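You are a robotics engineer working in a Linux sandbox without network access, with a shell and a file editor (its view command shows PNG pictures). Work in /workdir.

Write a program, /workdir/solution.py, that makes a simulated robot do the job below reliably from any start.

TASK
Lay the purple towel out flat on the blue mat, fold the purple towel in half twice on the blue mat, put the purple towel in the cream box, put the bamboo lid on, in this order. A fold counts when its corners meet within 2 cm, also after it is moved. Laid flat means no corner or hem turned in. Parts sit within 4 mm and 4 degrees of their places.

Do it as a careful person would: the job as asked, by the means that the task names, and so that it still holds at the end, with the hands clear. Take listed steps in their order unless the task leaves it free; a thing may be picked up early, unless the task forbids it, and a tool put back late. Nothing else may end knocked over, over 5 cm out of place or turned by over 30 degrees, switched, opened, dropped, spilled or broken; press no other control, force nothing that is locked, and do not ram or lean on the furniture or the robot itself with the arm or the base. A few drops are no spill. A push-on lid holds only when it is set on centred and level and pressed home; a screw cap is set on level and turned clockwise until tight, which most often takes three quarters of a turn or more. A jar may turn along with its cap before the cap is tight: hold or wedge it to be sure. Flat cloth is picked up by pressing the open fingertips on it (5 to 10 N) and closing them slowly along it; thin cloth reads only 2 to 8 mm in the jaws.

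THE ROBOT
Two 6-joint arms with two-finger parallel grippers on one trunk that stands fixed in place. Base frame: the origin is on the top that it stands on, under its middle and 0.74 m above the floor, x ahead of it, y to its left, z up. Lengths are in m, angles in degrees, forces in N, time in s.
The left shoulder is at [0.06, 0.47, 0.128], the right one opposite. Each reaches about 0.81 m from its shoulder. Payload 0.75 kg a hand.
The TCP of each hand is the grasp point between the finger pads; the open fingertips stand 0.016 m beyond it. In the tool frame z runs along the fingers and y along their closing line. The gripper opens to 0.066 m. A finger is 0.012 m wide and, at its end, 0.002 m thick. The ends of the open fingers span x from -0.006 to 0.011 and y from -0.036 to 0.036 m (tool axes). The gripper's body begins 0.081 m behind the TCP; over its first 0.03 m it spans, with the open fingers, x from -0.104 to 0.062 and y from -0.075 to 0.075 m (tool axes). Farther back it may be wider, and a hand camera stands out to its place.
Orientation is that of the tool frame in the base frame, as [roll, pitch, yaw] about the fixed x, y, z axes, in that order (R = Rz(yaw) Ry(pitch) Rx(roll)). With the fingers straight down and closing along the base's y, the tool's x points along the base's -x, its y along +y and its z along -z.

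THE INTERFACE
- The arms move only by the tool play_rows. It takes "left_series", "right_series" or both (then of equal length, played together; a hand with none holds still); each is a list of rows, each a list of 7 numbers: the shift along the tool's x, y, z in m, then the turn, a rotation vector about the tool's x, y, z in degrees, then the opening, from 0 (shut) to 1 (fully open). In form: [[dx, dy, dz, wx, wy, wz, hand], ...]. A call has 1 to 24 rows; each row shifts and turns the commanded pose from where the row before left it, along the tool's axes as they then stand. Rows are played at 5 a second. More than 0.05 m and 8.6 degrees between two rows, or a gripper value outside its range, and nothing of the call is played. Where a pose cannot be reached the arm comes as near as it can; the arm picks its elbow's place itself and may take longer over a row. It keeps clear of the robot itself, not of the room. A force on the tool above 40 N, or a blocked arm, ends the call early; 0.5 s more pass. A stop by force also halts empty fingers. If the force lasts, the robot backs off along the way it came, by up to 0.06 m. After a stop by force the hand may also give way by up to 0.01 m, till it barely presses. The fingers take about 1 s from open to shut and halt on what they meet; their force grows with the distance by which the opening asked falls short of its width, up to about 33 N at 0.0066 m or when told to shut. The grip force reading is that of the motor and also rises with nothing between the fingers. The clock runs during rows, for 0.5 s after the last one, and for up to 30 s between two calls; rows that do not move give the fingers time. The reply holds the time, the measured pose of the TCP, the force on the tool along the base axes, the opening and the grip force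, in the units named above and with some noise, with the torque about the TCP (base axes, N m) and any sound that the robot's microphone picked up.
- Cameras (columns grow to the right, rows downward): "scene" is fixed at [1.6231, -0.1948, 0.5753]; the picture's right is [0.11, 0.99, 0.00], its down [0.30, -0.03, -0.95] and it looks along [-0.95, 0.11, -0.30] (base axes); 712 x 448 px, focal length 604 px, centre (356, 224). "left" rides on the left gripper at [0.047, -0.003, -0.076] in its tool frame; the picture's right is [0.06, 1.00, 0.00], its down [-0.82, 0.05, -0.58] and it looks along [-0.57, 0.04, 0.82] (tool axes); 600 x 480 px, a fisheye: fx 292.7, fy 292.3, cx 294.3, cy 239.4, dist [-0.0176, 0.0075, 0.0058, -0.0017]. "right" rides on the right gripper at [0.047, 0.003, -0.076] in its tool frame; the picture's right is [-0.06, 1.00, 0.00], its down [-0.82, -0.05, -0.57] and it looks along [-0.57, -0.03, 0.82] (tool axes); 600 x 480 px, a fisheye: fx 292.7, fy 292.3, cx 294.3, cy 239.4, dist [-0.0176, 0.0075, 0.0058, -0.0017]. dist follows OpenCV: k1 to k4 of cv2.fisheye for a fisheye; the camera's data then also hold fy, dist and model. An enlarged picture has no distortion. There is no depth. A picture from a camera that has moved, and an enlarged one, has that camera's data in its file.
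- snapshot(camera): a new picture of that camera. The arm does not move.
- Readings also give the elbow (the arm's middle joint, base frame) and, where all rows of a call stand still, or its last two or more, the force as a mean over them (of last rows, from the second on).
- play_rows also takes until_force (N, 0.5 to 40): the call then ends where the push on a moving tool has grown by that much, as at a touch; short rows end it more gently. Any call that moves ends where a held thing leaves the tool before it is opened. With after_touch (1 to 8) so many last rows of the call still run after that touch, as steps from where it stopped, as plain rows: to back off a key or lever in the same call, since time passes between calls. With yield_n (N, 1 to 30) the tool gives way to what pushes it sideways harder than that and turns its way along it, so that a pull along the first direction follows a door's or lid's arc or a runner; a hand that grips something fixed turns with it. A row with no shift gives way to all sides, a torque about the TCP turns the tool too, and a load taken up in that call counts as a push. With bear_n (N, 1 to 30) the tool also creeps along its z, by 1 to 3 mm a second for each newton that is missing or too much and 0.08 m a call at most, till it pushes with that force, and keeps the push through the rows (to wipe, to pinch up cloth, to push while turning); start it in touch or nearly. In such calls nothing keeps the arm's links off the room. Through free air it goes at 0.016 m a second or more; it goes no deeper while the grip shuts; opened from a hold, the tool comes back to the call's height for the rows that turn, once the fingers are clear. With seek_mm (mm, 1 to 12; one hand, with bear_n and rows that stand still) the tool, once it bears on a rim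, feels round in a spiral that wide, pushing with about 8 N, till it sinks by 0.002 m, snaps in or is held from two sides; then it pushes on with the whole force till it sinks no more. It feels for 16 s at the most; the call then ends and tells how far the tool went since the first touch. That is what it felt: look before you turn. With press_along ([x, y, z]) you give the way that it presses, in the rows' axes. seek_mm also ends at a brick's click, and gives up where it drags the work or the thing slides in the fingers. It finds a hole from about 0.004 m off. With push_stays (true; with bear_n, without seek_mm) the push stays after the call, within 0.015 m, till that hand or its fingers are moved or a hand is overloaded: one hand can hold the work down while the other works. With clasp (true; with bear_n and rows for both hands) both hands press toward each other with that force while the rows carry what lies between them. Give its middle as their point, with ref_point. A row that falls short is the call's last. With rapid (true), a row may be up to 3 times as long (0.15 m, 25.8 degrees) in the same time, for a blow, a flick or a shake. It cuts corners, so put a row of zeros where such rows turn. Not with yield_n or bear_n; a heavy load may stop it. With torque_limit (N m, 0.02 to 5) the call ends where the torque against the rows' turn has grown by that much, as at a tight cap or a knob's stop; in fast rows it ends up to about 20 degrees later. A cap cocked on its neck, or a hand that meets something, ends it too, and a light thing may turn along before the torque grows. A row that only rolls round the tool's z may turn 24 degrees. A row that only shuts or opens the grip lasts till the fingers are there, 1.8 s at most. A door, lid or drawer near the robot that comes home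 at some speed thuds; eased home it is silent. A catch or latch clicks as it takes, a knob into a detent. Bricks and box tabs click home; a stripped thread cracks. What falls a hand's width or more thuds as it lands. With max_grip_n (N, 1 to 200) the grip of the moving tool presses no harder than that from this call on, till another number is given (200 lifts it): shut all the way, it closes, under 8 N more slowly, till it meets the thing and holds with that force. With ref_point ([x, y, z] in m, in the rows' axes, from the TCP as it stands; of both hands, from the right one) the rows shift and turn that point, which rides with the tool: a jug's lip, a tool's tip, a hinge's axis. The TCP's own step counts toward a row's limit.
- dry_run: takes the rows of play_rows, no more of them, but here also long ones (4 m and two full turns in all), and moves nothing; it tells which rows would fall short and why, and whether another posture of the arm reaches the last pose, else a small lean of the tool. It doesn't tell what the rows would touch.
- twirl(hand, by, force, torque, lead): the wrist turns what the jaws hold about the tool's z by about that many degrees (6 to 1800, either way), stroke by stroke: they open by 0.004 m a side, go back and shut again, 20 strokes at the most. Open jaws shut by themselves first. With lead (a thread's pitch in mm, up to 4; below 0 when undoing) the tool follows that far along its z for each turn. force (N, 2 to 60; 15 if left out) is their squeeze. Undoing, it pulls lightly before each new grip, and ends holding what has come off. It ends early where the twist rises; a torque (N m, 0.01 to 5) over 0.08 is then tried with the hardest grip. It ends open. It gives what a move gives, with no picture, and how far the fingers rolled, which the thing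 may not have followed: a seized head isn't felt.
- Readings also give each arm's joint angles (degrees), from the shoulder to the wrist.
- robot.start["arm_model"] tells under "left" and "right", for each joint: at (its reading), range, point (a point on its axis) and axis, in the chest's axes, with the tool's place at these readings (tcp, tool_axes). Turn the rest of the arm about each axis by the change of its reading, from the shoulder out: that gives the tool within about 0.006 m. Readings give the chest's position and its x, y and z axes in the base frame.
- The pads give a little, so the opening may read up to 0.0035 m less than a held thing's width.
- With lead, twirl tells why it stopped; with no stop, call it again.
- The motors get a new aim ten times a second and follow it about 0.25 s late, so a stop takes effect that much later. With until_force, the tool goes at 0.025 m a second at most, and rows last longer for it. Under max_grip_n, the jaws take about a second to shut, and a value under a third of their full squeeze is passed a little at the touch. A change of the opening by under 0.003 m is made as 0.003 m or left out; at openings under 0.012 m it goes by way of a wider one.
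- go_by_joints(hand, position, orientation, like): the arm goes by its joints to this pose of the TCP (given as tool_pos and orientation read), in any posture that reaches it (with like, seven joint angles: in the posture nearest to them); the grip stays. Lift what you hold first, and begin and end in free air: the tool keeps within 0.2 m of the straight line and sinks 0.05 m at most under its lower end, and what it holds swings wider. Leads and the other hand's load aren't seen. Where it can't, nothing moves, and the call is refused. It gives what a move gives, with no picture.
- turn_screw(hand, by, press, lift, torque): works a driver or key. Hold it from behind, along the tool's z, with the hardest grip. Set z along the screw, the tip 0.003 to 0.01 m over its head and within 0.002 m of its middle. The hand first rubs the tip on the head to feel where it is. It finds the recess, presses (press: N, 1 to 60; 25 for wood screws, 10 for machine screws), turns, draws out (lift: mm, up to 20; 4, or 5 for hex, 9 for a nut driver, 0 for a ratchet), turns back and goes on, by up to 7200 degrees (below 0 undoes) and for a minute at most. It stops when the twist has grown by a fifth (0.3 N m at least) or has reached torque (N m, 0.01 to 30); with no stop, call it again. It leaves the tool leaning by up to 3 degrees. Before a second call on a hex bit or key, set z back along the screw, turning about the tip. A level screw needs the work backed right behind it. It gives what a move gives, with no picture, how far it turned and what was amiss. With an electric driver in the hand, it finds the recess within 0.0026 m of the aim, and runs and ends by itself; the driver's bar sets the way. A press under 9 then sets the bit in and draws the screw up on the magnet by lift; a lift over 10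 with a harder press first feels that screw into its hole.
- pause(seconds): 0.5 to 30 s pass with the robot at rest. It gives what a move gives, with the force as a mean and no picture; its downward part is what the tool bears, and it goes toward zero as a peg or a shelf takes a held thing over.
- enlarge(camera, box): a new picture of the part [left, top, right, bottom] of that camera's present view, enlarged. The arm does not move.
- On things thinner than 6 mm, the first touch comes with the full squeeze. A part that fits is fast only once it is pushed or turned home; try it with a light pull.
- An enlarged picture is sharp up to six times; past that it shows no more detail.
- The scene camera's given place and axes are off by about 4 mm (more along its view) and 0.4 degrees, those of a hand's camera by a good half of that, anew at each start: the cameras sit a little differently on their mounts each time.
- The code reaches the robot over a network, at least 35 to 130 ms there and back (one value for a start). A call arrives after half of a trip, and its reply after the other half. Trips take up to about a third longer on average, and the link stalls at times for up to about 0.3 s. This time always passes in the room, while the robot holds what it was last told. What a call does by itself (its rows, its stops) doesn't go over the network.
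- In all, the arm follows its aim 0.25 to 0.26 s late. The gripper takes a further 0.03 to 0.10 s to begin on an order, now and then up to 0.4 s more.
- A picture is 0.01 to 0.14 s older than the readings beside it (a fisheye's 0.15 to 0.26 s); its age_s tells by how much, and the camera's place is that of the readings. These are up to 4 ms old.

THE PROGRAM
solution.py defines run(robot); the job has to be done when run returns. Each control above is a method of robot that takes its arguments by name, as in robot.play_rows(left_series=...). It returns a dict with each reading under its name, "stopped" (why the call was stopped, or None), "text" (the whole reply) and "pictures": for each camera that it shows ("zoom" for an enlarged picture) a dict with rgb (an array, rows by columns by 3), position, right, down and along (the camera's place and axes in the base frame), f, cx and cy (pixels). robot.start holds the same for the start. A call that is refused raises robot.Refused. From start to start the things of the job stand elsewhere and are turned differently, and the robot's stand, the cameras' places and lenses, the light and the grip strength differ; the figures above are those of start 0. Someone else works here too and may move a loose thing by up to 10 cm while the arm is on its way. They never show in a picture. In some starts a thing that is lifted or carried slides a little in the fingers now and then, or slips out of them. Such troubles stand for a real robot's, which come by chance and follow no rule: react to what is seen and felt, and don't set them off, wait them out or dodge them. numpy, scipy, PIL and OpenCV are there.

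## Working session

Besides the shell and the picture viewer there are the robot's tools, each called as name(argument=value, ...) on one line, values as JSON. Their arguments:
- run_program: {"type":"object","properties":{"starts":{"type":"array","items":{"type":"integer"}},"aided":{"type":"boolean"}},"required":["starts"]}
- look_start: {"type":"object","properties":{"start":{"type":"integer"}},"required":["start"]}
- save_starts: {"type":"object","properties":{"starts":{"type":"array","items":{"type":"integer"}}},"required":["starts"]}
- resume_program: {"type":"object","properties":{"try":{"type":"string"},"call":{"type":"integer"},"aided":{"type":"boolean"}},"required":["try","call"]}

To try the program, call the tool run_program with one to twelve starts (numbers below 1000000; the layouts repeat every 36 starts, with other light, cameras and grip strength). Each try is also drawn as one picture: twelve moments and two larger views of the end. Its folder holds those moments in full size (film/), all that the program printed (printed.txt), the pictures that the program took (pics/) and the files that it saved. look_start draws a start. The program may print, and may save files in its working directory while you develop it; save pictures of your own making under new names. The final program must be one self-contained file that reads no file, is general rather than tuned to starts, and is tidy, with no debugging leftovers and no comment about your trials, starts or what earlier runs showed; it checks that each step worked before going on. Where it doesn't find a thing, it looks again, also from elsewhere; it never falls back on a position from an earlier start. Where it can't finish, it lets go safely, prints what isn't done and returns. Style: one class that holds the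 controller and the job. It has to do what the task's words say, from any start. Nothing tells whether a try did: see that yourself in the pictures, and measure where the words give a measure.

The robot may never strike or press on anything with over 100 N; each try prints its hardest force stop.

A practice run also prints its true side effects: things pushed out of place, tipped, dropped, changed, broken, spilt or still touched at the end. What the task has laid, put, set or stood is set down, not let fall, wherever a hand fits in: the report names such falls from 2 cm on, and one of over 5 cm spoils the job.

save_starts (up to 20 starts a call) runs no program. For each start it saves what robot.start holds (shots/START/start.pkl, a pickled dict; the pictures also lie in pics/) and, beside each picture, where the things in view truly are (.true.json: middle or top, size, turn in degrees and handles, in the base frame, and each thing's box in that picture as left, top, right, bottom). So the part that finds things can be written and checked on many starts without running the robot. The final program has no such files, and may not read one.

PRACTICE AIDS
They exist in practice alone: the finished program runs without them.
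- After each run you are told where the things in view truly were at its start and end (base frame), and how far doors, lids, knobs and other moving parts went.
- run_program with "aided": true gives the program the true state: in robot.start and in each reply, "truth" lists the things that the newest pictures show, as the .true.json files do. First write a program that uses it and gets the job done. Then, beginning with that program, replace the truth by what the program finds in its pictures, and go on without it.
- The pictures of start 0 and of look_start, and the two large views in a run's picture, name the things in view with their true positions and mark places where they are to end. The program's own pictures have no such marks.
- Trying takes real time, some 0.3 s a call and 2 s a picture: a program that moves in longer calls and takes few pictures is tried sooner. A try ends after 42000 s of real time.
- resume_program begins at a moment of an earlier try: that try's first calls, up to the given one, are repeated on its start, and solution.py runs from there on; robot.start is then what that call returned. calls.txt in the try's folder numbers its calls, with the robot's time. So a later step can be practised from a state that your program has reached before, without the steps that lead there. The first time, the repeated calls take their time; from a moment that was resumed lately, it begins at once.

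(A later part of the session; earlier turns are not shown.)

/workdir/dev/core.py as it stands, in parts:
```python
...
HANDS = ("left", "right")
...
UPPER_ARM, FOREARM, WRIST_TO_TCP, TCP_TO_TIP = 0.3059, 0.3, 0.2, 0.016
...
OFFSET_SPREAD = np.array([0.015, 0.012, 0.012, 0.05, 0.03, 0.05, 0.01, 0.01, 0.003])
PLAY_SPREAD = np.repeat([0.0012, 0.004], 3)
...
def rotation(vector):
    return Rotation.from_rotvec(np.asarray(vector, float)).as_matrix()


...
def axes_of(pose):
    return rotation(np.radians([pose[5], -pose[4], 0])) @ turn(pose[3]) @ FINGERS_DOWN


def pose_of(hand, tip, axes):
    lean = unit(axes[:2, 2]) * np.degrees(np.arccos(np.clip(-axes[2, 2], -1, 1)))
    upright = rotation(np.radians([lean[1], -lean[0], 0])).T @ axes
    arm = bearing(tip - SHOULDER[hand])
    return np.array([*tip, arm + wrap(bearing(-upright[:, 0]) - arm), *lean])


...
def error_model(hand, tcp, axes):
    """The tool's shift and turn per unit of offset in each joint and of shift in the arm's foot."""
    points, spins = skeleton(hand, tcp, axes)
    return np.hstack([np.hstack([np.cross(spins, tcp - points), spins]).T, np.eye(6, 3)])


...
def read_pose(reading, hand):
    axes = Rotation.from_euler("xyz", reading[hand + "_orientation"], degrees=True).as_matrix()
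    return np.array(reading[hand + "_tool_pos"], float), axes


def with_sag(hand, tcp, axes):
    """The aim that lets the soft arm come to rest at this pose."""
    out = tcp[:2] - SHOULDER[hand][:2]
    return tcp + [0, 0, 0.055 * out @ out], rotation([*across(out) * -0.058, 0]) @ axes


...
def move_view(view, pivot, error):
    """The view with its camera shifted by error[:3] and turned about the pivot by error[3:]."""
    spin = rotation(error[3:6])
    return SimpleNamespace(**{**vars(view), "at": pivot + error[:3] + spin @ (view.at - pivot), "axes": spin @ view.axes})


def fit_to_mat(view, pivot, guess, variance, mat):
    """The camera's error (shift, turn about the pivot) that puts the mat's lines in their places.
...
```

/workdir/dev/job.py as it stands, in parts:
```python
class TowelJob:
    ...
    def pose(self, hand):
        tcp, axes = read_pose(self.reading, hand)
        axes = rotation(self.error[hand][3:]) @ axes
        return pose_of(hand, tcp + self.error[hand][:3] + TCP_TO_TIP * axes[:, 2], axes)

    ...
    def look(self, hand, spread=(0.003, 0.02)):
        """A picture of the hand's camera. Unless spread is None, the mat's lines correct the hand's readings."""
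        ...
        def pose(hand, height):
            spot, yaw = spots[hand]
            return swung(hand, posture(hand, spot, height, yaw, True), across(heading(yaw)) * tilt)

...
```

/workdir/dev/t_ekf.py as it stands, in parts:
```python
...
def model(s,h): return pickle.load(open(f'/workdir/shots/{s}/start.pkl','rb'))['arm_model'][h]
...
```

```bash
cd /workdir; sed -n 1,330p dev/job.py
```

```text
class TowelJob:
    """Spreads the towel, folds it twice, puts it in the box and closes the box."""

    def __init__(self, robot):
        self.robot = robot
        self.reading = robot.start
        self.error = {hand: np.zeros(6) for hand in HANDS}
        self.mounts = {hand: [] for hand in HANDS}
        self.cast = {}
        self.grip = {hand: 1.0 for hand in HANDS}
        self.holding = set()
        self.mat = self.box = self.lid = self.load_at = None
        self.knob_offset = 0.0
        self.just_moved = False
        self.tried_tips = []
        self.lays = 0
        self.undone = ["lay the towel flat", "fold it once", "fold it twice", "put it in the box", "put the lid on"]

    def run(self):
        steps = list(self.undone)
        try:
            self.find_mat()
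            self.pack_towel(steps)
            self.close_box()
            self.undone = []
        except (Setback, self.robot.Refused) as problem:
            print(f"Stopped: {problem}.")
        self.recover()
        print("Not done: " + ", ".join(self.undone) + "." if self.undone else "The job is done.")

    # ------------------------------------------------------------ moving

    def pose(self, hand):
        tcp, axes = read_pose(self.reading, hand)
        axes = rotation(self.error[hand][3:]) @ axes
        return pose_of(hand, tcp + self.error[hand][:3] + TCP_TO_TIP * axes[:, 2], axes)

    def aim(self, hand, pose):
        axes = axes_of(pose)
        tcp = pose[:3] - TCP_TO_TIP * axes[:, 2] - self.error[hand][:3]
        return with_sag(hand, tcp, rotation(-self.error[hand][3:]) @ axes)

    def play(self, paths, **options):
        """One call through poses that have the grip as a seventh number."""
        series = {}
        for hand, path in paths.items():
            tcp, axes = self.aim(hand, self.pose(hand))
            rows = series[hand + "_series"] = []
            for pose in path:
                next_tcp, next_axes = self.aim(hand, pose)
                spin = Rotation.from_matrix(axes.T @ next_axes).as_rotvec(degrees=True)
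                rows.append([float(value) for value in (*(next_tcp - tcp) @ axes, *spin, np.clip(pose[6], 0, 1))])
                tcp, axes = next_tcp, next_axes
            self.grip[hand] = rows[-1][6]
        self.reading, self.just_moved = self.robot.play_rows(**series, **options), True
        if "right" in self.holding:
            self.load_at = self.pose("right")
        stopped = self.reading["stopped"]
        if stopped and "left the tool" not in stopped:
            raise Setback(stopped)
        lost = {hand for hand in self.holding if self.reading[hand + "_opening"] < 0.0012}
        if lost:
            self.holding -= lost
            raise Setback("the load slipped out of the fingers")

    def plan(self, ways, grip, step):
        last = {hand: np.append(self.pose(hand), self.grip[hand] if grip is None else grip) for hand in ways}
        paths = {hand: [] for hand in ways}
        for goals in zip(*ways.values()):
            goals = {hand: np.append(goal[:6], last[hand][6]) for hand, goal in zip(ways, goals)}
            changes = [goals[hand] - last[hand] for hand in ways]
            count = 1 + int(max(max(np.linalg.norm(change[:3]) / step,
                                    (abs(change[3]) + np.linalg.norm(change[4:6])) / 8) for change in changes))
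            for hand in ways:
                paths[hand] += list(np.linspace(last[hand], goals[hand], count + 1)[1:])
            last = goals
        return {hand: np.array(path) for hand, path in paths.items()}

    def move(self, ways, grip=None, step=0.04):
        """Lead each hand through its list of poses; the hands pass their waypoints together."""
        failures = 0
        while len(next(iter(ways.values()))):
            paths = self.plan(ways, grip, step)
            self.play({hand: path[:24] for hand, path in paths.items()})
            gaps = np.max([np.linalg.norm((path[:24, :6] - self.pose(hand)) * np.repeat([1, 0.002], 3), axis=1)
                           for hand, path in paths.items()], axis=0)
            arrived = gaps[-1] < 0.03 and not self.reading["stopped"]
            failures += not arrived
            if failures > 3:
                raise Setback("a hand does not get to its place")
            done = len(gaps) if arrived else min(gaps.argmin() + 1, len(gaps) - 1)
            ways = {hand: path[done:] for hand, path in paths.items()}

    def settle(self, goals, within=0.0025):
        """Go to the poses, and again while the joints' friction leaves a hand short of its own."""
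        for _ in range(3):
            self.move({hand: [goal] for hand, goal in goals.items()})
            if all(np.linalg.norm((self.pose(hand) - goal)[:3]) < within for hand, goal in goals.items()):
                break

    def travel(self, goals, grip=1.0):
        """Take empty hands to their poses, above all that stands on the table."""
        ways = {}
        for hand, goal in goals.items():
            now = self.pose(hand)
            ends = [pose if pose[2] > CLEAR_HEIGHT else posture(hand, pose[:2], CLEAR_HEIGHT, pose[3]) for pose in (now, goal)]
            ways[hand] = [*ends, goal]
        self.move(ways, grip)

    def release(self, hands, grip, retreat=(0.0, 0.0, 0.05)):
        self.holding -= set(hands)
        self.play({hand: [[*self.pose(hand), grip]] for hand in hands})
        self.move({hand: [self.pose(hand) + [*retreat, 0, 0, 0]] for hand in hands})

    def parking(self, hands):
        return {hand: posture(hand, *PARKING[hand]) for hand in hands}

    def recover(self):
        """Set down what the hands still hold, open them and take them out of the way."""
        for step in (self.set_down, lambda: self.travel(self.parking(HANDS))):
            try:
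                step()
            except (Setback, self.robot.Refused) as problem:
                print(f"While clearing the hands: {problem}.")
                self.holding.clear()

    def set_down(self):
        if self.holding and self.lid is not None:
            self.put_lid_back()
        elif self.holding:
            ways = {}
            for hand in self.holding:
                now = self.pose(hand)
                y = np.clip(now[1], *self.mat[1] + ([0.16, 0.25] if hand == "left" else [-0.11, -0.08]))
                x = self.mat[0] + (0.07 if now[0] < self.mat[0] else -0.1)
                ways[hand] = [posture(hand, (now[0], y), max(now[2], 0.08), now[3]), posture(hand, (x, y), 0.03, now[3])]
            self.move(ways)
            self.release(list(ways), 0.7)

    # ------------------------------------------------------------ looking

    def picture(self, camera):
        """Pictures lag behind the readings, so the arms come to rest first."""
        if self.just_moved:
            self.reading, self.just_moved = self.robot.pause(seconds=0.5), False
        picture = self.robot.snapshot(camera=camera)["pictures"][camera]
        if camera not in self.cast:
            self.cast[camera] = colour_cast(make_view(picture))
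        return make_view(picture, self.cast[camera])

    def look(self, hand, spread=(0.003, 0.02)):
        """A picture of the hand's camera. Unless spread is None, the mat's lines correct the hand's readings."""
        view = self.picture(hand)
        tcp, axes = read_pose(self.reading, hand)
        if self.reading[hand + "_opening"] > 0.0655 and tcp[2] > 0.2:
            shift = mount_shift(view, tcp, axes)
            if shift is not None:
                self.mounts[hand].append(shift)
        if self.mounts[hand]:
            view.at = view.at + axes @ np.median(self.mounts[hand], axis=0)
        error = fit_to_mat(view, tcp, self.error[hand], self.mat, spread) if spread else None
        view.exact = error is not None
        if view.exact:
            self.error[hand] = error
        return move_view(view, tcp, self.error[hand])

    def find_mat(self):
        """Find the mat with the scene camera, and tie both hands' readings to it."""
        for _ in range(3):
            view = self.picture("scene")
            plan = from_above(view, mat_mask(view).astype(np.float32) - table_mask(view), 0.0, 2)
            self.mat, score = match_rectangle(plan, MAT_HALF, (0.2, 0.4, -0.4), WORKTOP, 0.0)
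            if score > 0.35:
                break
            self.travel(self.parking(HANDS))
        else:
            raise Setback("the mat is not in sight")
        loose = list(HANDS)
        for offset, height in (((-0.08, 0.0), 0.29), ((-0.02, 0.02), 0.24), ((-0.12, -0.02), 0.2)):
            sides = {"left": (0, 0.16), "right": (0, -0.19)}
            self.travel({hand: posture(hand, self.mat[:2] + offset + sides[hand], height, 0) for hand in HANDS})
            for hand in list(loose):
                if self.look(hand, (0.012 if len(loose) == 2 else 0.006, 0.06)).exact:
                    if len(loose) == 2:
                        self.mat[:2] -= self.error[hand][:2]
                        self.error[hand][:2] = 0
                    loose.remove(hand)
            if not loose:
                return
        raise Setback("a hand's camera does not make out the mat")

    def towel_spots(self):
        """Places to look for the towel: where the scene camera shows it, then all along the table."""
        view = self.picture("scene")
        mask = morph(from_above(view, towel_mask(view, 0.3), 0.01) > 0.5, cv2.MORPH_CLOSE, 9) & WORKTOP
        count, labels, stats, _ = cv2.connectedComponentsWithStats(mask.astype(np.uint8))
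        spots = [self.mat[:2] + [0, side] for side in (0.0, 0.3, -0.3)]
        if count > 1 and stats[1:, 4].max() * CELL**2 > 0.004:
            spots.insert(0, PLAN[labels == 1 + stats[1:, 4].argmax()].mean(0))
        return spots

    def hand_for(self, spot):
        return "left" if spot[1] > self.mat[1] - MAT_HALF[1] + 0.05 else "right"

    def survey(self, height):
        """The towel's outline and creases, seen from as many places as it takes."""
        for spot in self.towel_spots():
            aims, views = {self.hand_for(spot): spot - [0.04, 0]}, []
            if abs(spot[1] - self.mat[1]) < 0.15:
                aims = {"left": spot + [-0.06, 0.13], "right": spot + [-0.06, -0.13]}
            while len(views) < 5:
                self.travel(self.parking(HANDS) | {hand: posture(hand, np.maximum(aim, [0.2, -1]), 0, 0, standoff=0.29)
                                                   for hand, aim in aims.items()})
                views += [self.look(hand) for hand in aims]
                towel = outline_of(views, height)
                if towel is None or towel.unseen.sum() < 8:
                    break
                unseen = towel.points[towel.unseen]
                missing = unseen[cKDTree([view.at[:2] for view in views]).query(unseen)[0].argmax()]
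                aims = {self.hand_for(missing): missing}
            if towel is not None:
                towel.creases = max((creases_of(view, height) for view in views), key=len)
                return towel
        raise Setback("the towel is not in sight")

    def find_case(self, places, height, weights, refine, where, spread):
        """The pose of the box or the lid, seen from straight above it by the right hand."""
        for place in places:
            for _ in range(3):
                spot = place[:2] - 0.02 * heading(place[2])
                self.travel({"right": posture("right", spot, 0.255 + height, place[2]), **self.parking(["left"])})
                view = self.look("right", spread)
                plan = from_above(view, np.where(in_sight(view), warmth(view) - 0.1, 0), height, 2)
                found, score = match_rectangle(np.where(where[::2, ::2], plan, -0.14), CASE_HALF, weights, where & WORKTOP, place[2])
                if score < 0.05:
                    break
                if np.linalg.norm(found[:2] - place[:2]) > 0.035:
                    found[2] = place[2] + np.clip(found[2] - place[2], -25, 25)
                elif abs(found[2] - place[2]) < 12:
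                    pose, hits = refine(view, np.array([*found[:2], height, found[2], 0, 0]))
                    if np.sort(hits)[1] > 0.5:
                        return pose, view
                place = found
        raise Setback("the box or the lid is not in sight")

    def places(self, known, sides):
        """Where to look for a thing (x, y, yaw): where it was last seen, then at these distances from the mat."""
        return ([] if known is None else [known[[0, 1, 3]]]) + [np.array([0.33, self.mat[1] + side, 0]) for side in sides]

    def find_box(self):
        self.box, view = self.find_case(self.places(self.box, (-0.36, -0.52, -0.2)), RIM_HEIGHT, (-0.6, 1.6, -1), fit_box,
                                        PLAN[..., 1] < self.mat[1] + MAT_HALF[1], (0.003, 0.02))
        return view

    def lid_on_box(self):
        return self.lid is not None and depth_in(self.box, self.load_at[:2]) > -0.02

    def find_lid(self):
        if self.lid_on_box():
            places, height, where = self.places(self.load_at, (-0.36,)), RIM_HEIGHT + PLATE, depth_in(self.box, PLAN) > -0.15
        else:
            places, height, where = self.places(self.lid, (-0.58, -0.42, -0.2)), PLUG + PLATE, depth_in(self.box, PLAN) < 0
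        return self.find_case(places, height, (0.6, 0.4, -1), fit_lid, where, None)[0]

    def box_moved(self, before):
        """Whether the box's foot, as the scene camera sees it, has changed since an earlier picture."""
        now = self.picture("scene")
        toward = (PLAN - self.box[:2]) @ unit(now.at[:2] - self.box[:2])
        band = (np.abs(depth_in(self.box, PLAN)) < 0.035) & (toward > 0.02)
        if self.lid is not None:
            band &= depth_in(self.lid, PLAN) < -0.04
        for view in (before, now):
            band &= from_above(view, in_sight(view) & ~morph(towel_mask(view, 0.2), cv2.MORPH_DILATE, 7)) > 0.99
        change = np.abs(from_above(now, warmth(now)) - from_above(before, warmth(before)))[band]
        return band.any() and np.mean(change > 0.1) > 0.1

    # ------------------------------------------------------------ the towel

    def pack_towel(self, steps):
        """Look at the towel, take the step that its state calls for, and so on until it lies in the box."""
        self.find_box()
        folds = -1
        for _ in range(18):
            towel = self.survey(LAYER * 2**max(folds + 1, 0))
            folds = self.progress(towel, folds)
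            self.undone = steps[folds + 1:]
            try:
                (self.spread, self.fold_across, self.fold_along, self.put_in_box)[folds + 1](towel)
                if folds == 2:
                    self.undone = steps[-1:]
                    return
            except Setback as problem:
                print(f"Trying again: {problem}.")
                self.recover()
        raise Setback("the towel does not come to lie as it should")

    def progress(self, towel, folds):
        """The number of good folds that the towel now has, at most one more than before; -1 unless it is flat."""
        quad, _ = quad_of(towel)
        overhang = (np.abs(quad - self.mat[:2]) - MAT_HALF).max()
        for count in range(min(folds + 1, 2), 0, -1):
            if lies_folded(towel, count) and (overhang < 0.04 or count == 2):
                return count
        square = abs(bearing(quad[1] - quad[0]) - 90) < 8
        return 0 if lies_flat(towel) and overhang < 0.004 and square and quad[:, 0].min() > 0.17 else -1

    def pinch(self, towel, spots, grip, layers=1, tilt=0.0):
        """Press the open fingertips on the cloth and close them. Spots: a hand's place and yaw."""
        def pose(hand, height):
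            spot, yaw = spots[hand]
            return swung(hand, posture(hand, spot, height, yaw, True), across(heading(yaw)) * tilt)

        hands, top = list(spots), LAYER * layers
        self.travel({hand: pose(hand, 0.05 + top) for hand in hands}, grip)
        for hand in hands:
            near = outline_of([self.look(hand)], top)
            shift = near and shift_between(towel, near, spots[hand][0])
            if shift is None:
                raise Setback("the towel is not where it was")
            spots[hand] = (spots[hand][0] + shift, spots[hand][1])
        self.move({hand: [pose(hand, 0.0045 + 0.62 * top)] for hand in hands})
        rows = [grip] * (4 if layers == 1 else 6) + [0]
        self.play({hand: [[*self.pose(hand), row] for row in rows] for hand in hands}, bear_n=5 if layers == 1 else 6)
        self.holding |= set(hands)
        self.move({hand: [pose(hand, 0.04 + top)] for hand in hands}, grip=0)

    def pinch_edge(self, towel, left, right):
        """Take a long edge by its two corners."""
```

```bash
cd /workdir; sed -n 330,620p dev/job.py
```

```text
        """Take a long edge by its two corners."""
        along = unit(right - left)
        inward = across(along) * np.sign((towel.points.mean(0) - left) @ across(along))
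        self.pinch(towel, {"left": (left + EDGE_INSET * along + EDGE_BITE * inward, bearing(along)),
                           "right": (right - EDGE_INSET * along + EDGE_BITE * inward, bearing(-along))}, EDGE_GRIP)

    def move_pair(self, way, y, gap, yaws):
        """Carry both hands, a gap apart, through a list of (x, height)."""
        self.move({hand: [posture(hand, (x, y + side * gap / 2), height, yaw, height < 0.03) for x, height in way]
                   for hand, side, yaw in zip(HANDS, (1, -1), yaws)})

    def towel_place(self):
        """Where the flat towel is to lie: the x of its near edge and the y of its middle."""
        box_edge = self.box[1] + np.abs(turn(self.box[3])[1, :2]) @ CASE_HALF
        right = max(-0.07, box_edge + 0.03, self.mat[1] - MAT_HALF[1] + 0.025)
        right = min(right, self.mat[1] + MAT_HALF[1] - 0.014 - TOWEL_LENGTH)
        return np.clip(0.2, self.mat[0] - 0.168, self.mat[0] - 0.14), right + TOWEL_LENGTH / 2

    def lay(self, way, gap, yaws):
        """Hang the towel by the held edge and draw it down on the mat, outward (way 1) or inward (-1)."""
        near, y = self.towel_place()
        end = near + TOWEL_WIDTH / 2 + way * (TOWEL_WIDTH / 2 - HELD_HEM)
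        start = np.clip(end - way * 0.35, 0.13, 0.55)
        self.move_pair([((self.pose("left")[0] + start) / 2, 0.23), (start, 0.32)], y, gap, yaws)
        curve = ((0.265, 0.24), (0.18, 0.19), (0.088, 0.115), (0.02, 0.04), (0.0, 0.012))
        self.move_pair([(end - way * rest, height) for rest, height in curve], y, gap, yaws)
        self.release(HANDS, 0.5, (0, 0, 0.08))

    def spread(self, towel):
        """Lay the towel out by a long edge if one lies open; else find such an edge first."""
        edges = open_edges(towel)
        if self.hand_for(towel.points.mean(0)) == "right":
            self.fetch(towel)
        elif edges and self.lays < 3:
            self.lays += 1
            _, left, right, way = min(edges, key=lambda edge: edge[0])
            self.pinch_edge(towel, left, right)
            self.lay(way, TOWEL_LENGTH - 2 * EDGE_INSET, (-90, 90))
        else:
            self.lays = 0
            self.hang_by_tip(towel)
            self.take_tail()
            self.take_long_edge()

    def fetch(self, towel):
        """Bring the towel onto the mat from where only the right hand gets at it."""
        self.find_box()
        spot, yaw = towel.points.mean(0), self.box[3]
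        if depth_in(self.box, spot) > -0.05:
            local = np.clip((spot - self.box[:2]) @ turn(yaw)[:2, :2], -CASE_HALF + [0.03, 0.07], CASE_HALF - [0.03, 0.07])
            spot = self.box[:2] + turn(yaw)[:2, :2] @ local
        self.travel({"right": posture("right", spot, 0.075, yaw)})
        self.play({"right": [[*self.pose("right"), row] for row in [1] * 23 + [0]]}, bear_n=5)
        self.holding.add("right")
        self.move({"right": [posture("right", spot, 0.42, yaw), posture("right", self.mat[:2] + [-0.05, 0.0], 0.4, 40)]}, grip=0)
        self.set_down()

    def hang_by_tip(self, towel):
        """Lift the towel by its sharpest tip, and trail its lowest corner out on the mat."""
        def merit(corner):
            tried = sum(np.linalg.norm(corner.at - tip) < 0.12 for tip in self.tried_tips[-2:])
            stretch = max(np.linalg.norm(corner.at - SHOULDER["left"][:2]) - 0.55, 0)
            return corner.sharpness - 0.3 * corner.inward[0] - tried - 5 * stretch

        tips = [corner for corner in corners_of(towel) if np.linalg.norm(corner.at - SHOULDER["left"][:2]) > 0.17]
        far = SimpleNamespace(at=towel.points[towel.points[:, 0].argmax()], inward=np.array([-1.0, 0.0]))
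        tip = max(tips, key=merit, default=far)
        self.tried_tips.append(tip.at)
        yaw = wrap(bearing(tip.inward), 180)
        self.pinch(towel, {"left": (tip.at + 0.022 * tip.inward, yaw)}, 1.0)
        lifted = (self.pose("left")[:2] + [0.3, 0.3]) / 2
        self.move({"left": [posture("left", lifted, 0.3, (yaw + 85) / 2),
                            *(posture("left", (0.3, y), 0.49, 85) for y in (0.22, 0.05))]})
        length = hanging_length(self.picture("scene"), self.pose("left")[:3])
        trail = ((0.07, 0.0), (0.21, 0.033), (0.32, 0.095), (0.38, 0.165))
        self.move({"left": [posture("left", (0.3, y), length - drop, 85) for y, drop in trail]})
        if length < 0.36:
            self.move({"left": [posture("left", (0.32, 0.44), 0.04, 85)]})
            self.release(["left"], 0.7)
            raise Setback("the towel did not hang by a corner")

    def take_tail(self):
        """With the right hand, take the corner that lies opposite the held one, and lay the towel down by both."""
        for attempt in range(3):
            self.travel({"right": posture("right", (0.27, 0.01), 0.17, 80)})
            tail = outline_of([self.look("right")], LAYER)
            if tail is None or tail.points[:, 1].min() > 0.19:
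                raise Setback("the towel's free corner has not trailed out")
            tip = tail.points[tail.points[:, 1].argmin()]
            inward = unit(self.pose("left")[:2] - tip)
            try:
                self.pinch(tail, {"right": (tip + (0.025 + 0.005 * attempt) * inward, bearing(inward))}, 1.0)
                break
            except Setback:
                if "left" not in self.holding or attempt == 2:
                    raise
        y = self.towel_place()[1] + 0.035
        self.move_pair([(0.28, 0.27)], y, 0.36, (90, 90))
        self.move_pair([(0.14, 0.31)], y, 0.405, (90, 90))
        self.move_pair([(0.2, 0.215), (0.28, 0.16), (0.36, 0.09), (0.41, 0.02)], y, 0.405, (90, 90))
        self.release(["left"], 0.6, (0, 0.02, 0.07))

    def take_long_edge(self):
        """With the left hand, take the corner that shares a long edge with the right hand's, and lay the towel out."""
        held = self.pose("right")[:2]
        self.travel({"left": posture("left", (0.22, held[1] + 0.3), 0.26, 0)})
        towel = outline_of([self.look("left")], LAYER)
        corners = [corner for corner in (corners_of(towel) if towel else []) if corner.flaw < 1.6
                   and 0.32 < np.linalg.norm(held - corner.at) < 0.41 and (corner.sides @ unit(held - corner.at)).max() > 0.93]
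        if not corners:
            raise Setback("no long edge lies open")
        corner = min(corners, key=lambda corner: corner.flaw)
        along = unit(held - corner.at)
        spot = corner.at + EDGE_INSET * along + EDGE_BITE * across(along) * np.sign(across(along) @ corner.inward)
        self.pinch(towel, {"left": (spot, bearing(along))}, EDGE_GRIP)
        self.lay(-1, np.linalg.norm(spot - held) - 0.005, (-90, 60))

    def fold_across(self, towel):
        """Fold the far edge onto the near one, with a hand at either corner."""
        def arc(stages):
            return {hand: [swung(hand, posture(hand, starts[hand] + share * (goals[hand] - starts[hand]), height, yaws[hand]), lean * outward)
                           for share, height, lean in stages] for hand in HANDS}

        near_right, near_left, far_left, far_right = quad_of(towel)[0]
        self.pinch_edge(towel, far_left, far_right)
        starts = {hand: self.pose(hand)[:2] for hand in HANDS}
        along = unit(near_right - near_left)
        outward = across(along)
        yaws = {"left": bearing(along), "right": bearing(-along)}
        corners = {"left": near_left + 0.018 * outward, "right": near_right + 0.018 * outward}
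        offsets = {hand: HELD_HEM * outward + (0.005 + side * EDGE_INSET) * along for hand, side in zip(HANDS, (1, -1))}
        goals = {hand: corners[hand] + offsets[hand] for hand in HANDS}
        try:
            self.move(arc([(0.2, 0.06, 0), (0.6, 0.07, 5)]))
            for hand in HANDS:
                goals[hand] = corner_near(self.look(hand), corners[hand], LAYER) + offsets[hand]
            self.move(arc([(0.8, 0.052, 24)]))
            self.settle({hand: way[0] for hand, way in arc([(1, 0.02, 30)]).items()}, 0.006)
        except Setback:
            back = {hand: way for hand, way in arc([(0.5, 0.09, 0), (-0.08, 0.02, 0)]).items() if hand in self.holding}
            if back:
                self.move(back)
                self.release(list(back), 0.5)
            raise
        self.release(HANDS, 0.4, (*-0.02 * outward, 0.04))

    def fold_along(self, towel):
        """Fold the left end onto the right one, having drawn the towel clear of the box if need be."""
        near_right, near_left, far_left, far_right = quad_of(towel)[0]
        along = unit(near_right + far_right - near_left - far_left)
        outward, yaw = across(along), bearing(across(along))
        start = near_left + STACK_INSET * unit(far_left - near_left) + EDGE_BITE * along
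        room = -depth_in(self.box, near_right + np.outer([0.03, 0.09], outward)).max()
        draw = np.clip(0.045 - room, 0, 0.06)
        self.pinch(towel, {"left": (start, yaw)}, EDGE_GRIP, 2, -6)
        corner = near_right - (0.018 + draw) * along
        if draw > 0:
            start = start - draw * along
            self.move({"left": [posture("left", start, 0.04, yaw)]})
        goal = corner + STACK_INSET * outward - 0.037 * along
        self.move({"left": [posture("left", start + share * (goal - start), height, yaw)
                            for share, height in ((0.12, 0.06), (0.3, 0.11), (0.62, 0.12))]})
        goal += corner_near(self.look("left"), corner, 2 * LAYER) - corner
        self.move({"left": [posture("left", goal - back * along, height, yaw) for back, height in ((0.06, 0.08), (0.02, 0.045))]})
        self.settle({"left": posture("left", goal, 0.028, yaw)})
        self.release(["left"], 0.4, (*0.015 * along, 0.047))

    def put_in_box(self, towel):
        """Lift the folded towel by its open end and lay it in the box, the closed end first."""
        def lay_down(middle, yaw, stages):
            way = heading(yaw)
            self.move({"right": [posture("right", middle + 0.006 * across(way) + ahead * way, height, yaw - 90) for ahead, height in stages]})

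        near_right, near_left, far_left, far_right = quad = quad_of(towel)[0]
        inward = unit(near_left + far_left - near_right - far_right)
        yaw = bearing(inward) - 90
        spot = near_right + STACK_INSET * unit(far_right - near_right) + STACK_BITE * inward
        self.find_box()
        before = self.picture("scene")
        self.pinch(towel, {"right": (spot, yaw)}, STACK_GRIP, 4, 12)
        self.move({"right": [posture("right", spot + ahead * inward, height, yaw) for ahead, height in ((0.02, 0.08), (0.07, 0.16), (0.05, 0.25))]})
        stages = [(0.075, 0.25), (0.075, 0.18), (0.052, 0.148), (-0.002, 0.09), (-0.027, 0.037)]
        for part in (stages[:2], stages[2:4]):
            lay_down(self.box[:2], self.box[3], part)
            if self.box_moved(before):
                lay_down(self.box[:2], self.box[3], stages[:1])
                lay_down(quad.mean(0), yaw + 90, stages)
                self.release(["right"], 0.4)
                raise Setback("the box was moved")
        lay_down(self.box[:2], self.box[3], stages[4:])
        self.release(["right"], 0.4, (*-0.005 * heading(self.box[3]), 0.06))
        view = self.find_box()
        towel = outline_of([view], 0.004 + 4 * LAYER)
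        if towel is None or depth_in(self.box, towel.points).min() < -0.002:
            raise Setback("the towel does not lie inside the box")
        if (np.abs(quad_of(towel)[1] - [*FOLDED[2][::-1]] * 2) > 0.022).any():
            raise Setback("the folds came apart in the box")

    # ------------------------------------------------------------ the lid

    def close_box(self):
        for _ in range(5):
            try:
                if self.lid_on_box():
                    self.grip_knob(self.find_lid())
                    self.put_lid_back()
                self.put_lid_on()
                return
            except Setback as problem:
                print(f"Trying again: {problem}.")
                self.recover()
        raise Setback("the lid does not go on")

    def put_lid_on(self):
        """Measure the box from close above it, fetch the lid, seat it, and check it from the same place."""
        self.find_box()
        over_box = posture("right", self.box[:2], LID_CARRY, self.box[3])
        self.travel({"right": over_box})
        self.box, hits = fit_box(self.look("right"), self.box, 2.0)
        if np.sort(hits)[1] < 0.3:
            raise Setback("the box is not where it was")
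        before = self.picture("scene")
        self.lid = self.grip_knob(self.find_lid())
        self.move({"right": [self.lid + [0, 0, LID_CARRY - self.lid[2], 0, 0, 0], over_box]})
        seated = self.box + [0, 0, PLATE, 0, 0, 0]
        seat = self.held_lid()(seated)
        if self.box_moved(before):
            raise Setback("the box was moved")
        self.settle({"right": seat + [0, 0, PLUG + 0.007, 0, 0, 0]}, 0.002)
        downhill = np.zeros(2)
        for _ in range(4):
            self.work_in(0.006 * downhill, seat[2])
            self.move({"right": [over_box]}, grip=1.0)
            lid, hits = fit_lid(self.look("right", None), seated)
            off = lid - seated
            if np.sort(hits)[1] < 0.3:
                break
            if off[2] < 0.0025 and np.linalg.norm(off[4:]) < 1.0:
                return
            downhill = -unit(off[4:])
            self.grip_knob(lid)
            seat[2] = seated[2] + KNOB_GRIP
        raise Setback("the lid did not sink into its seat")

    def grip_knob(self, lid):
        """Take the lid by its knob; gives the lid's pose as seen from close by."""
        self.travel({"right": lid + [0, 0, 0.055, 0, 0, 0]})
        lid, hits = fit_lid(self.look("right", None), lid)
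        if np.sort(hits)[1] < 0.3:
            raise Setback("the lid is not where it was")
        self.settle({"right": lid + [0, 0, KNOB_GRIP, 0, 0, 0]})
        self.knob_offset = (lid - self.pose("right"))[:2] @ heading(lid[3])
        self.play({"right": [[*self.pose("right"), 0]]})
        if not 0.015 < self.reading["right_opening"] < 0.034:
            self.release(["right"], 1.0)
            raise Setback("the fingers missed the knob")
        self.holding.add("right")
        return lid

    def held_lid(self):
        """A function that gives the hand's pose for a pose of the lid, as the lid now sits in the fingers."""
        view, hand = self.look("right", None), self.pose("right")
        guess = hand + [*self.knob_offset * heading(hand[3]), -KNOB_GRIP, 0, 0, 0]
        lid, hits = fit_rectangle(view, view.red - view.blue, CASE_HALF, guess,
                                  np.array([0.001, 0.001, 0.005, 3, 4, 4]), (0.025, 0.01, 0.004), 0.02)
        if np.sort(hits)[1] < 0.1:
            raise Setback("the lid cannot be made out in the hand")
        offset, twist = (hand - lid)[:3] @ axes_of(lid), axes_of(lid).T @ axes_of(hand)
        return lambda goal: pose_of("right", goal[:3] + axes_of(goal) @ offset, axes_of(goal) @ twist)

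    def work_in(self, shift, height):
        """Circle the lid under a light push until its plug sinks into the box, and let go of it."""
        for radius in (0.008, 0.013):
            circle = [shift + radius * heading(self.box[3] + angle) for angle in range(0, 421, 30)]
            here = self.pose("right")
            self.play({"right": [[*(here + [*spot, 0, 0, 0, 0]), 0] for spot in [(0, 0)] * 5 + circle + [shift] * 3]}, bear_n=3)
            if abs(self.pose("right")[2] - height) < 0.005:
                self.release(["right"], 0.6, (0, 0, 0.035))
                return
        raise Setback("the lid does not find its seat")

    def put_lid_back(self):
        now = self.pose("right")
        above = np.array([*now[:2], LID_CARRY, now[3], 0, 0]), self.lid + [0, 0, LID_CARRY - self.lid[2], 0, 0, 0]
        self.move({"right": [*above, self.lid + [0, 0, 0.03, 0, 0, 0]]})
        self.settle({"right": self.lid + [0, 0, KNOB_GRIP + 0.002, 0, 0, 0]}, 0.004)
        self.release(["right"], 0.6)


def run(robot):
    TowelJob(robot).run()
```

```bash
cd /workdir; cat dev/devjob.py; cat dev/tools.py; cat dev/t_fold.py; cat dev/t_ekf2.py; ls runs
```

```text
import os, sys, time, pickle, re, traceback
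np.set_printoptions(precision=4, suppress=True, linewidth=220)
START = int(re.search(r'start(\d+)', os.getcwd()).group(1))
LOG = open('log.txt', 'w', buffering=1)
def say(*a): print(*a, file=LOG)
_print = print
def print(*a, **k):
    _print(*a, **k)
    if 'file' not in k: _print('PRINT', *a, file=LOG)
def r3(a, n=3): return np.round(np.asarray(a, float), n).tolist()
CAP = 450
class Spy:
    def __init__(s, robot, n=0):
        s._r = robot; s.start = robot.start; s.Refused = robot.Refused; s.n = n; s.truth = robot.start.get('truth'); s.calls = []; s.t = robot.start.get('t', 0); s.known = {}; s.lidlog = False
    def __getattr__(s, name):
        def f(**k):
            t = time.time()
            if s.t > CAP: raise KeyboardInterrupt('cap')
            try: r = getattr(s._r, name)(**k)
            except s.Refused as e:
                say('REFUSED', name, e); raise
            s.n += 1; s.t = r.get('t', s.t)
            if r.get('truth'):
                s.truth = r['truth']
                for th in r['truth']: s.known[th['name']] = th
            s.calls.append((name, k, {a: b for a, b in r.items() if a not in ('pictures', 'text')}))
            if name == 'play_rows' and s.lidlog:
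                say('      lid', *[(t['centre'], t['yaw'], t['tilt']) for t in r.get('truth') or [] if t['name'] in ('bamboo lid', 'cream box') and 'centre' in t])
            if name == 'play_rows':
                hs = [h for h in HANDS if h + '_series' in k]
                say(f'    #{s.n} t{r["t"]} w{time.time()-t:.0f} n{len(k[hs[0]+"_series"])}', *[f"|{h[0]} {r[h+'_tool_pos']} {r[h+'_orientation']} F{r[h+'_contact_force']} o{r[h+'_opening']} g{r[h+'_finger_force']}" for h in hs], (r['stopped'] or '')[:90],
                    *[l[:200] for l in r['text'].split('\n') if 'reach' in l or 'sound' in l or 'hear' in l])
            return r
        return f
class Dev(TowelJob):
    def __init__(s, robot, n=0):
        super().__init__(Spy(robot, n)); s.views = []; s.notes = []
    def tw(s):
        t = s.robot.known.get('purple towel')
        return '' if t is None else f"corners {r3(t['own_corners'])} open {t.get('lies_open')}"
    def picture(s, camera):
        v = super().picture(camera)
        if camera == 'scene':
            say(f'    #{s.robot.n} scene v{len(s.views)}'); s.keep('scene', v)
        return v
    def look(s, hand, *a, **k):
        t = time.process_time()
        v = super().look(hand, *a, **k)
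        say(f'    #{s.robot.n} look', hand, f'v{len(s.views)}', v.exact, (s.error[hand][:3] * 1000).round(1), np.degrees(s.error[hand][3:]).round(1), 'pose', s.pose(hand).round(3), f'cpu {time.process_time()-t:.1f}')
        s.keep(hand, v); return v
    def keep(s, name, v):
        s.views.append(dict(name=name, call=s.robot.n, step=getattr(s, '_step', ''), rgb=v.rgb, at=v.at.copy(), axes=v.axes, focal=v.focal, centre=v.centre, fisheye=v.fisheye, cast=s.cast.get(name, (0, 0)), truth=s.robot.truth,
                            poses={h: s.pose(h) for h in HANDS}, mat=None if s.mat is None else s.mat.copy(), box=s.box, reading={a: b for a, b in s.reading.items() if a not in ('pictures', 'text')}, error={h: s.error[h].copy() for h in HANDS}))
    def state(s): return {k: v for k, v in vars(s).items() if k not in ('robot', 'views', 'reading', 'notes')}
    def progress(s, towel, *a):
        r = super().progress(towel, *a)
        quad, sides = quad_of(towel)
        say('  PROGRESS', a, '->', r, 'quad', r3(quad), 'sides', r3(sides), 'area', round(towel.area, 4), 'unseen', int(towel.unseen.sum()), 'creases', len(towel.creases), 'flaws', r3([c.flaw for c in corners_of(towel)], 1))
        say('  TRUTH', s.tw())
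        s.notes.append(('towel', s.robot.n, len(s.views), towel, r))
        return r
    def box_moved(s, before):
        r = super().box_moved(before); say('  MOVED?', r, [(t['centre'], t['yaw']) for n, t in s.robot.known.items() if n == 'cream box']); return r
    def save(s): pickle.dump((s.views, s.robot.calls), open('log.pkl', 'wb')); pickle.dump(s.notes, open('notes.pkl', 'wb'))
def _logged(name):
    def f(s, *a, **k):
        say(f'STEP {name} at #{s.robot.n} t{s.robot.t} v{len(s.views)}')
        os.makedirs('states', exist_ok=True); pickle.dump((s.state(), a), open(f'states/{s.robot.n}_{name}.pkl', 'wb'))
        before, s._step = getattr(s, '_step', ''), name
        s.robot.lidlog |= name == 'grip_knob'
        try: return getattr(TowelJob, name)(s, *a, **k)
        except Setback as e:
            say(f'SETBACK in {name}: {e}'); raise
        finally:
            s._step = before
            if name in ('find_box', 'put_lid_on', 'grip_knob', 'work_in'):
                say('  BOX', r3(s.box, 4) if s.box is not None else None, 'lid', r3(s.lid, 4) if s.lid is not None else None, [(n, {k: v for k, v in t.items() if k in ('centre', 'middle', 'turn', 'turn_deg', 'yaw', 'tilt')}) for n, t in s.robot.known.items() if n in ('cream box', 'bamboo lid')])
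            if name == 'put_in_box': say('  INBOX', s.tw())
            if name in ('spread', 'fold_across', 'fold_along', 'put_in_box', 'put_lid_on'): s.save()
    return f
for _n in 'find_mat find_box survey spread fetch hang_by_tip take_tail take_long_edge lay fold_across fold_along put_in_box put_lid_on grip_knob work_in put_lid_back recover'.split():
    if hasattr(TowelJob, _n): setattr(Dev, _n, _logged(_n))
_fit_rectangle = fit_rectangle
def fit_rectangle(view, image, half, pose, *a):
    p, h = _fit_rectangle(view, image, half, pose, *a); say('      fit', r3(p[:3], 4), r3(p[3:], 2), r3(h, 2)); return p, h
def run(robot):
    j = Dev(robot)
    try: experiment(j)
    except (Exception, KeyboardInterrupt):
        traceback.print_exc(limit=-3); traceback.print_exc(file=LOG)
    say('END', j.robot.t); j.save()
def experiment(j): j.run()
exec(open('/workdir/dev/core.py').read())
exec('def sheet'+open('/workdir/dev/cam.py').read().split('def sheet')[1])
import pickle,glob,os,re,sys,time
np.set_printoptions(precision=4,suppress=True,linewidth=200)
def runs(n): return sorted(glob.glob(f'/workdir/runs/{int(n):03d}_*'),key=lambda s:int(re.search(r'start(\d+)',s).group(1)))
def load(d): return pickle.load(open(d+'/log.pkl','rb'))
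def toview(e):
    pic=dict(rgb=e['rgb'],position=e['at'],right=e['axes'][:,0],down=e['axes'][:,1],along=e['axes'][:,2],f=e['focal'][0],fy=e['focal'][1],cx=e['centre'][0],cy=e['centre'][1])
    if e['fisheye'] is not None: pic.update(model='fisheye',dist=e['fisheye'])
    return make_view(pic,e['cast'])
def label(im,t):
    im=np.ascontiguousarray(im); cv2.putText(im,str(t),(4,16),0,.55,(0,0,0),3); cv2.putText(im,str(t),(4,16),0,.55,(255,255,0),1); return im
def topv(v,x0=.08,x1=.6,y0=-.2,y1=.62,res=.0015,z=.003,img=None):
    X,Y=np.meshgrid(np.arange(x0,x1,res),np.arange(y0,y1,res),indexing='ij')
    return sample(v.rgb if img is None else img,project(v,np.stack([X,Y,0*X+z],-1))).astype(np.uint8)
def crop(v,c=(.33,.2,.15),half=.36,size=(400,300)):
    q=project(v,np.array(c)); s=half*v.focal[0]/np.linalg.norm(v.at-c)
    k=size[0]/(2*s); M=np.array([[k,0,size[0]/2-k*q[0]],[0,k,size[1]/2-k*q[1]]])
    return cv2.warpAffine(v.rgb,M,size,flags=cv2.INTER_CUBIC)
def tcorners(e):
    t=[t for t in (e['truth'] or []) if t['name']=='purple towel']
    return np.array(t[0]['own_corners']) if t else None
exec(open('/workdir/dev/sight.py').read())
def L(n,s): return load(f'/workdir/runs/{n:03d}_start{s}')
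def tr(e,name):
    t=[t for t in (e['truth'] or []) if t['name']==name]
    return t[-1] if t else None
def show(V,idx,cols=3,size=None):
    sheet([label(V[i]['rgb'].copy() if size is None else cv2.resize(V[i]['rgb'],size,interpolation=cv2.INTER_AREA),f"{i} {V[i]['name']} {V[i].get('step','')}") for i in idx],cols)
def draw(v,pose,half=CASE_HALF,im=None,col=(255,0,0)):
    im=v.rgb.copy() if im is None else im
    t=np.linspace(-1,1,33); o=np.ones_like(t)
    P=np.concatenate([np.stack(p,-1) for p in ((o,t),(-o,t),(t,o),(t,-o))])*half
    for q in project(v,pose[:3]+P@axes_of(pose)[:,:2].T): cv2.circle(im,(int(round(q[0])),int(round(q[1]))),1,col,-1)
    return im
exec(open('/workdir/dev/tools.py').read())
def steps(n,s):
    out=[]
    for l in open(f'/workdir/runs/{n:03d}_start{s}/log.txt'):
        m=re.match(r'STEP (\w+) at #(\d+)',l)
        if m: out.append((m.group(1),int(m.group(2))))
    return out
def corners(c):
    t=[t for t in (c[2].get('truth') or []) if t['name']=='purple towel']
    return np.array(t[0]['own_corners']) if t else None
def tip(c,h):
    tcp,ax=read_pose(c[2],h); return tcp+ax[:,2]*TCP_TO_TIP
def trace(n,s,name):
    V,C=L(n,s); S=steps(n,s)
    for k,(nm,a) in enumerate(S):
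        if nm!=name: continue
        b=next((x for m,x in S[k+1:] if m in ('survey','put_lid_on','recover')),len(C))
        print('--',n,s,name,a)
        for i in range(a,b):
            c=C[i]
            if c[0]!='play_rows': continue
            hs=[h for h in HANDS if h+'_series' in c[1]]; P=corners(c)
            print(i+1,*[f"{h[0]}{(tip(c,h)*1000).round().astype(int).tolist()} o{c[2][h+'_opening']*1000:.1f}" for h in hs],None if P is None else (P*1000).round().astype(int).tolist())
if __name__=='__main__':
    for n,s in ((14,27),(14,28),(12,20),(12,21)): trace(n,s,sys.argv[1])
exec(open('/workdir/dev/tools.py').read())
def old_reach(hand, pose):
    axes = axes_of(pose)
    wrist = pose[:3] - (WRIST_TO_TCP + TCP_TO_TIP) * axes[:, 2] - SHOULDER[hand]
    span = np.linalg.norm(wrist)
    if not 0.17 < span < 0.588: return False
    rise = np.arcsin(wrist[2] / span)
    upper = rise + np.arccos((UPPER_ARM**2 + span**2 - FOREARM**2) / (2 * UPPER_ARM * span))
    fore = rise - np.arccos((FOREARM**2 + span**2 - UPPER_ARM**2) / (2 * FOREARM * span))
    local = (turn(bearing(wrist)) @ rotation([0, -fore, 0])).T @ axes
    bend = np.degrees(np.arccos(np.clip(local[0, 2], -1, 1)))
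    roll = np.degrees(np.arctan2(local[0, 1], -local[0, 0]))
    return bool(np.degrees(upper) > 13 and 12 < bend < 119 and abs(roll) < 166)
if len(sys.argv)>1: MARKS=float(sys.argv[1])
def raw(e):
    v=toview(e); h=e['name']; tcp,axes=read_pose(e['reading'],h); err=e['error'][h]
    R=rotation(err[3:]).T; v.at=tcp+R@(v.at-tcp-err[:3]); v.axes=R@v.axes
    return v,tcp,axes
def cerr(v,e,off):
    o=outline_of([v],LAYER); c=tcorners(e)
    if o is None: return []
    out=[]
    for k in corners_of(o):
        if k.flaw<1:
            d=k.at-off-c[:,:2]; i=np.linalg.norm(d,axis=1).argmin()
            if np.linalg.norm(d[i])<.04 and c[i,2]<.0065: out.append(np.r_[d[i]-0.004*k.inward, d[i]@k.inward])
    return out
old=[];new=[];n=0;ok=0;oldok=0
for run,ss in ((14,(24,25,27,28)),(12,(18,19,20,21))):
  for s in ss:
    V,C=L(run,s); mat=V[-1]['mat']; off=mat[:2]-np.array(tr(V[0],'blue mat')['top'][:2])
    th={h:np.zeros(9) for h in HANDS}; P={h:np.diag(OFFSET_SPREAD**2) for h in HANDS}
    for i,e in enumerate(V):
        h=e['name']
        if h=='scene' or e['step'] in ('put_lid_on','take_lid','grip_knob','seat_lid'): continue
        v,tcp,axes=raw(e); J=error_model(h,tcp,axes); g=J@th[h]; Cv=J@P[h]@J.T+np.diag(PLAY_SPREAD**2)
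        f=fit_to_mat(v,tcp,g,Cv,mat); err=g; n+=1
        if f is not None:
            ok+=1; err,Cp=f; K=P[h]@J.T@np.linalg.inv(Cv); th[h]=th[h]+K@(err-g); P[h]=P[h]-K@(Cv-Cp)@K.T
        t=tr(e,'purple towel')
        if t and t.get('lies_open',0)>.9 and e['step']=='survey':
            a=cerr(toview(e),e,off); b=cerr(move_view(v,tcp,err),e,off); old+=a; new+=b
            if len(sys.argv)<2: print(run,s,i,h,f is not None,((err-g)*np.repeat([1000,57.3],3)).round(1),'old',(np.linalg.norm(np.reshape(a,(-1,3))[:,:2],axis=1)*1000).round(),'new',(np.linalg.norm(np.reshape(b,(-1,3))[:,:2],axis=1)*1000).round())
for nm,a in (('old',old),('new',new)):
    a=np.array(a); d=np.linalg.norm(a[:,:2],axis=1)*1000; print(nm,len(d),np.percentile(d,[50,90,98,100]).round(1),'inward',np.median(a[:,2])*1000)
print(ok,n)
rng=np.random.default_rng(0); bad=0
for _ in range(3000):
    p=np.r_[rng.uniform([.1,-.3,0],[.6,.7,.5]),rng.uniform(-180,180),rng.uniform(-50,50,2)]
    bad+=old_reach('left',p)!=within_reach('left',p)
print('reach mismatch',bad)
003_start0
004_start0
004_start3
004_start5
005_start0
005_start1
005_start2
005_start3
005_start4
005_start5
005_start6
005_start9
006_start0
006_start1
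006_start2
006_start3
006_start4
006_start5
007_start0
007_start1
007_start2
007_start3
008_start0
008_start1
008_start2
008_start3
008_start4
008_start5
009_start5
010_start5
011_start10
011_start11
011_start12
011_start13
011_start14
011_start15
011_start16
011_start17
012_start18
012_start19
012_start20
012_start21
013_start10
013_start13
013_start15
013_start16
013_start18
013_start21
013_start22
013_start23
014_start24
014_start25
014_start26
014_start27
014_start28
014_start29
```

```bash
cd /workdir; cp dev/job.py dev/job_v3.py; python - <<'EOF'
import re
p='dev/job.py'; s=open(p).read()
s=s.replace('''        self.error = {hand: np.zeros(6) for hand in HANDS}
''','''        self.offsets = {hand: np.zeros(9) for hand in HANDS}
        self.doubt = {hand: np.diag(OFFSET_SPREAD**2) for hand in HANDS}
''')
s=s.replace('''        tcp, axes = read_pose(self.reading, hand)
        axes = rotation(self.error[hand][3:]) @ axes
        return pose_of(hand, tcp + self.error[hand][:3] + TCP_TO_TIP * axes[:, 2], axes)

    def aim(self, hand, pose):
        axes = axes_of(pose)
        tcp = pose[:3] - TCP_TO_TIP * axes[:, 2] - self.error[hand][:3]
        return with_sag(hand, tcp, rotation(-self.error[hand][3:]) @ axes)
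''','''        """The hand's pose: its reading, corrected by the joints' offsets."""
        tcp, axes = read_pose(self.reading, hand)
        error = error_model(hand, tcp, axes) @ self.offsets[hand]
        axes = rotation(error[3:]) @ axes
        return pose_of(hand, tcp + error[:3] + TCP_TO_TIP * axes[:, 2], axes)

    def aim(self, hand, pose):
        axes = axes_of(pose)
        tcp = pose[:3] - TCP_TO_TIP * axes[:, 2]
        error = np.zeros(6)
        for _ in range(2):
            error = error_model(hand, tcp - error[:3], rotation(-error[3:]) @ axes) @ self.offsets[hand]
        return with_sag(hand, tcp - error[:3], rotation(-error[3:]) @ axes)
''')
s=s.replace('''    def look(self, hand, spread=(0.003, 0.02)):
        """A picture of the hand's camera. Unless spread is None, the mat's lines correct the hand's readings."""''','''    def look(self, hand, by_mat=True):
        """A picture of the hand's camera. The mat's lines in it tell the camera's place and the joints' offsets."""''')
s=s.replace('''        error = fit_to_mat(view, tcp, self.error[hand], self.mat, spread) if spread else None
        view.exact = error is not None
        if view.exact:
            self.error[hand] = error
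        return move_view(view, tcp, self.error[hand])
''','''        model, doubt = error_model(hand, tcp, axes), self.doubt[hand]
        error, variance = model @ self.offsets[hand], model @ doubt @ model.T + np.diag(PLAY_SPREAD**2)
        fit = fit_to_mat(view, tcp, error, variance, self.mat) if by_mat else None
        view.exact = fit is not None
        if view.exact:
            gain = doubt @ model.T @ np.linalg.inv(variance)
            self.offsets[hand] = self.offsets[hand] + gain @ (fit[0] - error)
            self.doubt[hand] = doubt - gain @ (variance - fit[1]) @ gain.T
            error = fit[0]
        return move_view(view, tcp, error)
''')
open(p,'w').write(s)
EOF
grep -n "error\b\|spread" dev/job.py | head -40; grep -h "look" runs/014_start2[4578]/log.txt | awk '{print $3,$5,$6,$7,$8,$9,$10,$11,$12,$13,$14}' | awk 'NR<=4 || NR%40==0' | head -30; grep -h "STEP" runs/014_start27/log.txt
```

```text
39:        error = error_model(hand, tcp, axes) @ self.offsets[hand]
40:        axes = rotation(error[3:]) @ axes
41:        return pose_of(hand, tcp + error[:3] + TCP_TO_TIP * axes[:, 2], axes)
46:        error = np.zeros(6)
48:            error = error_model(hand, tcp - error[:3], rotation(-error[3:]) @ axes) @ self.offsets[hand]
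49:        return with_sag(hand, tcp - error[:3], rotation(-error[3:]) @ axes)
170:        error, variance = model @ self.offsets[hand], model @ doubt @ model.T + np.diag(PLAY_SPREAD**2)
171:        fit = fit_to_mat(view, tcp, error, variance, self.mat) if by_mat else None
175:            self.offsets[hand] = self.offsets[hand] + gain @ (fit[0] - error)
177:            error = fit[0]
178:        return move_view(view, tcp, error)
198:                        self.mat[:2] -= self.error[hand][:2]
199:                        self.error[hand][:2] = 0
239:    def find_case(self, places, height, weights, refine, where, spread):
245:                view = self.look("right", spread)
301:                (self.spread, self.fold_across, self.fold_along, self.put_in_box)[folds + 1](towel)
369:    def spread(self, towel):
left True [15. 0.3 0.3] [ 2.2 -2. -1.5] pose [
right True [-0.5 -0.6 0.2] [-0.4 -0.2 3.4] pose [ 0.32
right True [-0.9 0.2 2. ] [0.1 0.7 3.4] pose [
left True [-1.1 3. 1.2] [ 3.1 -0.9 -1.5] pose [
left True [-1.7 -1.7 -3.1] [ 0.7 -2.8 -1.5] pose [
right True [ 1.3 5.3 -3.3] [-0.6 -3.3 -1.7] pose [
left True [-1.2 -1.1 -1.2] [ 1.9 -0.9 -0.4] pose [
left True [ 1.7 -0.6 -1.2] [ 1. -3.7 3.1] pose
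STEP find_mat at #0 t0.0 v0
STEP find_box at #5 t6.1 v3
STEP survey at #11 t12.9 v5
STEP spread at #15 t17.2 v7
STEP hang_by_tip at #15 t17.2 v7
STEP take_tail at #26 t37.2 v9
STEP take_long_edge at #40 t58.9 v11
STEP lay at #49 t76.5 v13
STEP survey at #53 t85.2 v13
STEP spread at #59 t90.9 v16
STEP lay at #66 t102.6 v18
STEP survey at #70 t111.5 v18
STEP spread at #76 t117.6 v21
STEP lay at #83 t133.3 v23
STEP survey at #87 t142.0 v23
STEP fold_across at #93 t148.1 v26
STEP survey at #108 t167.9 v30
STEP fold_along at #114 t174.6 v33
STEP survey at #128 t192.7 v35
STEP put_in_box at #137 t201.7 v39
STEP find_box at #137 t201.7 v39
STEP find_box at #157 t229.7 v44
STEP put_lid_on at #160 t234.1 v45
STEP find_box at #160 t234.1 v45
STEP grip_knob at #173 t248.3 v50
STEP work_in at #184 t260.3 v53
STEP recover at #190 t269.2 v54
```

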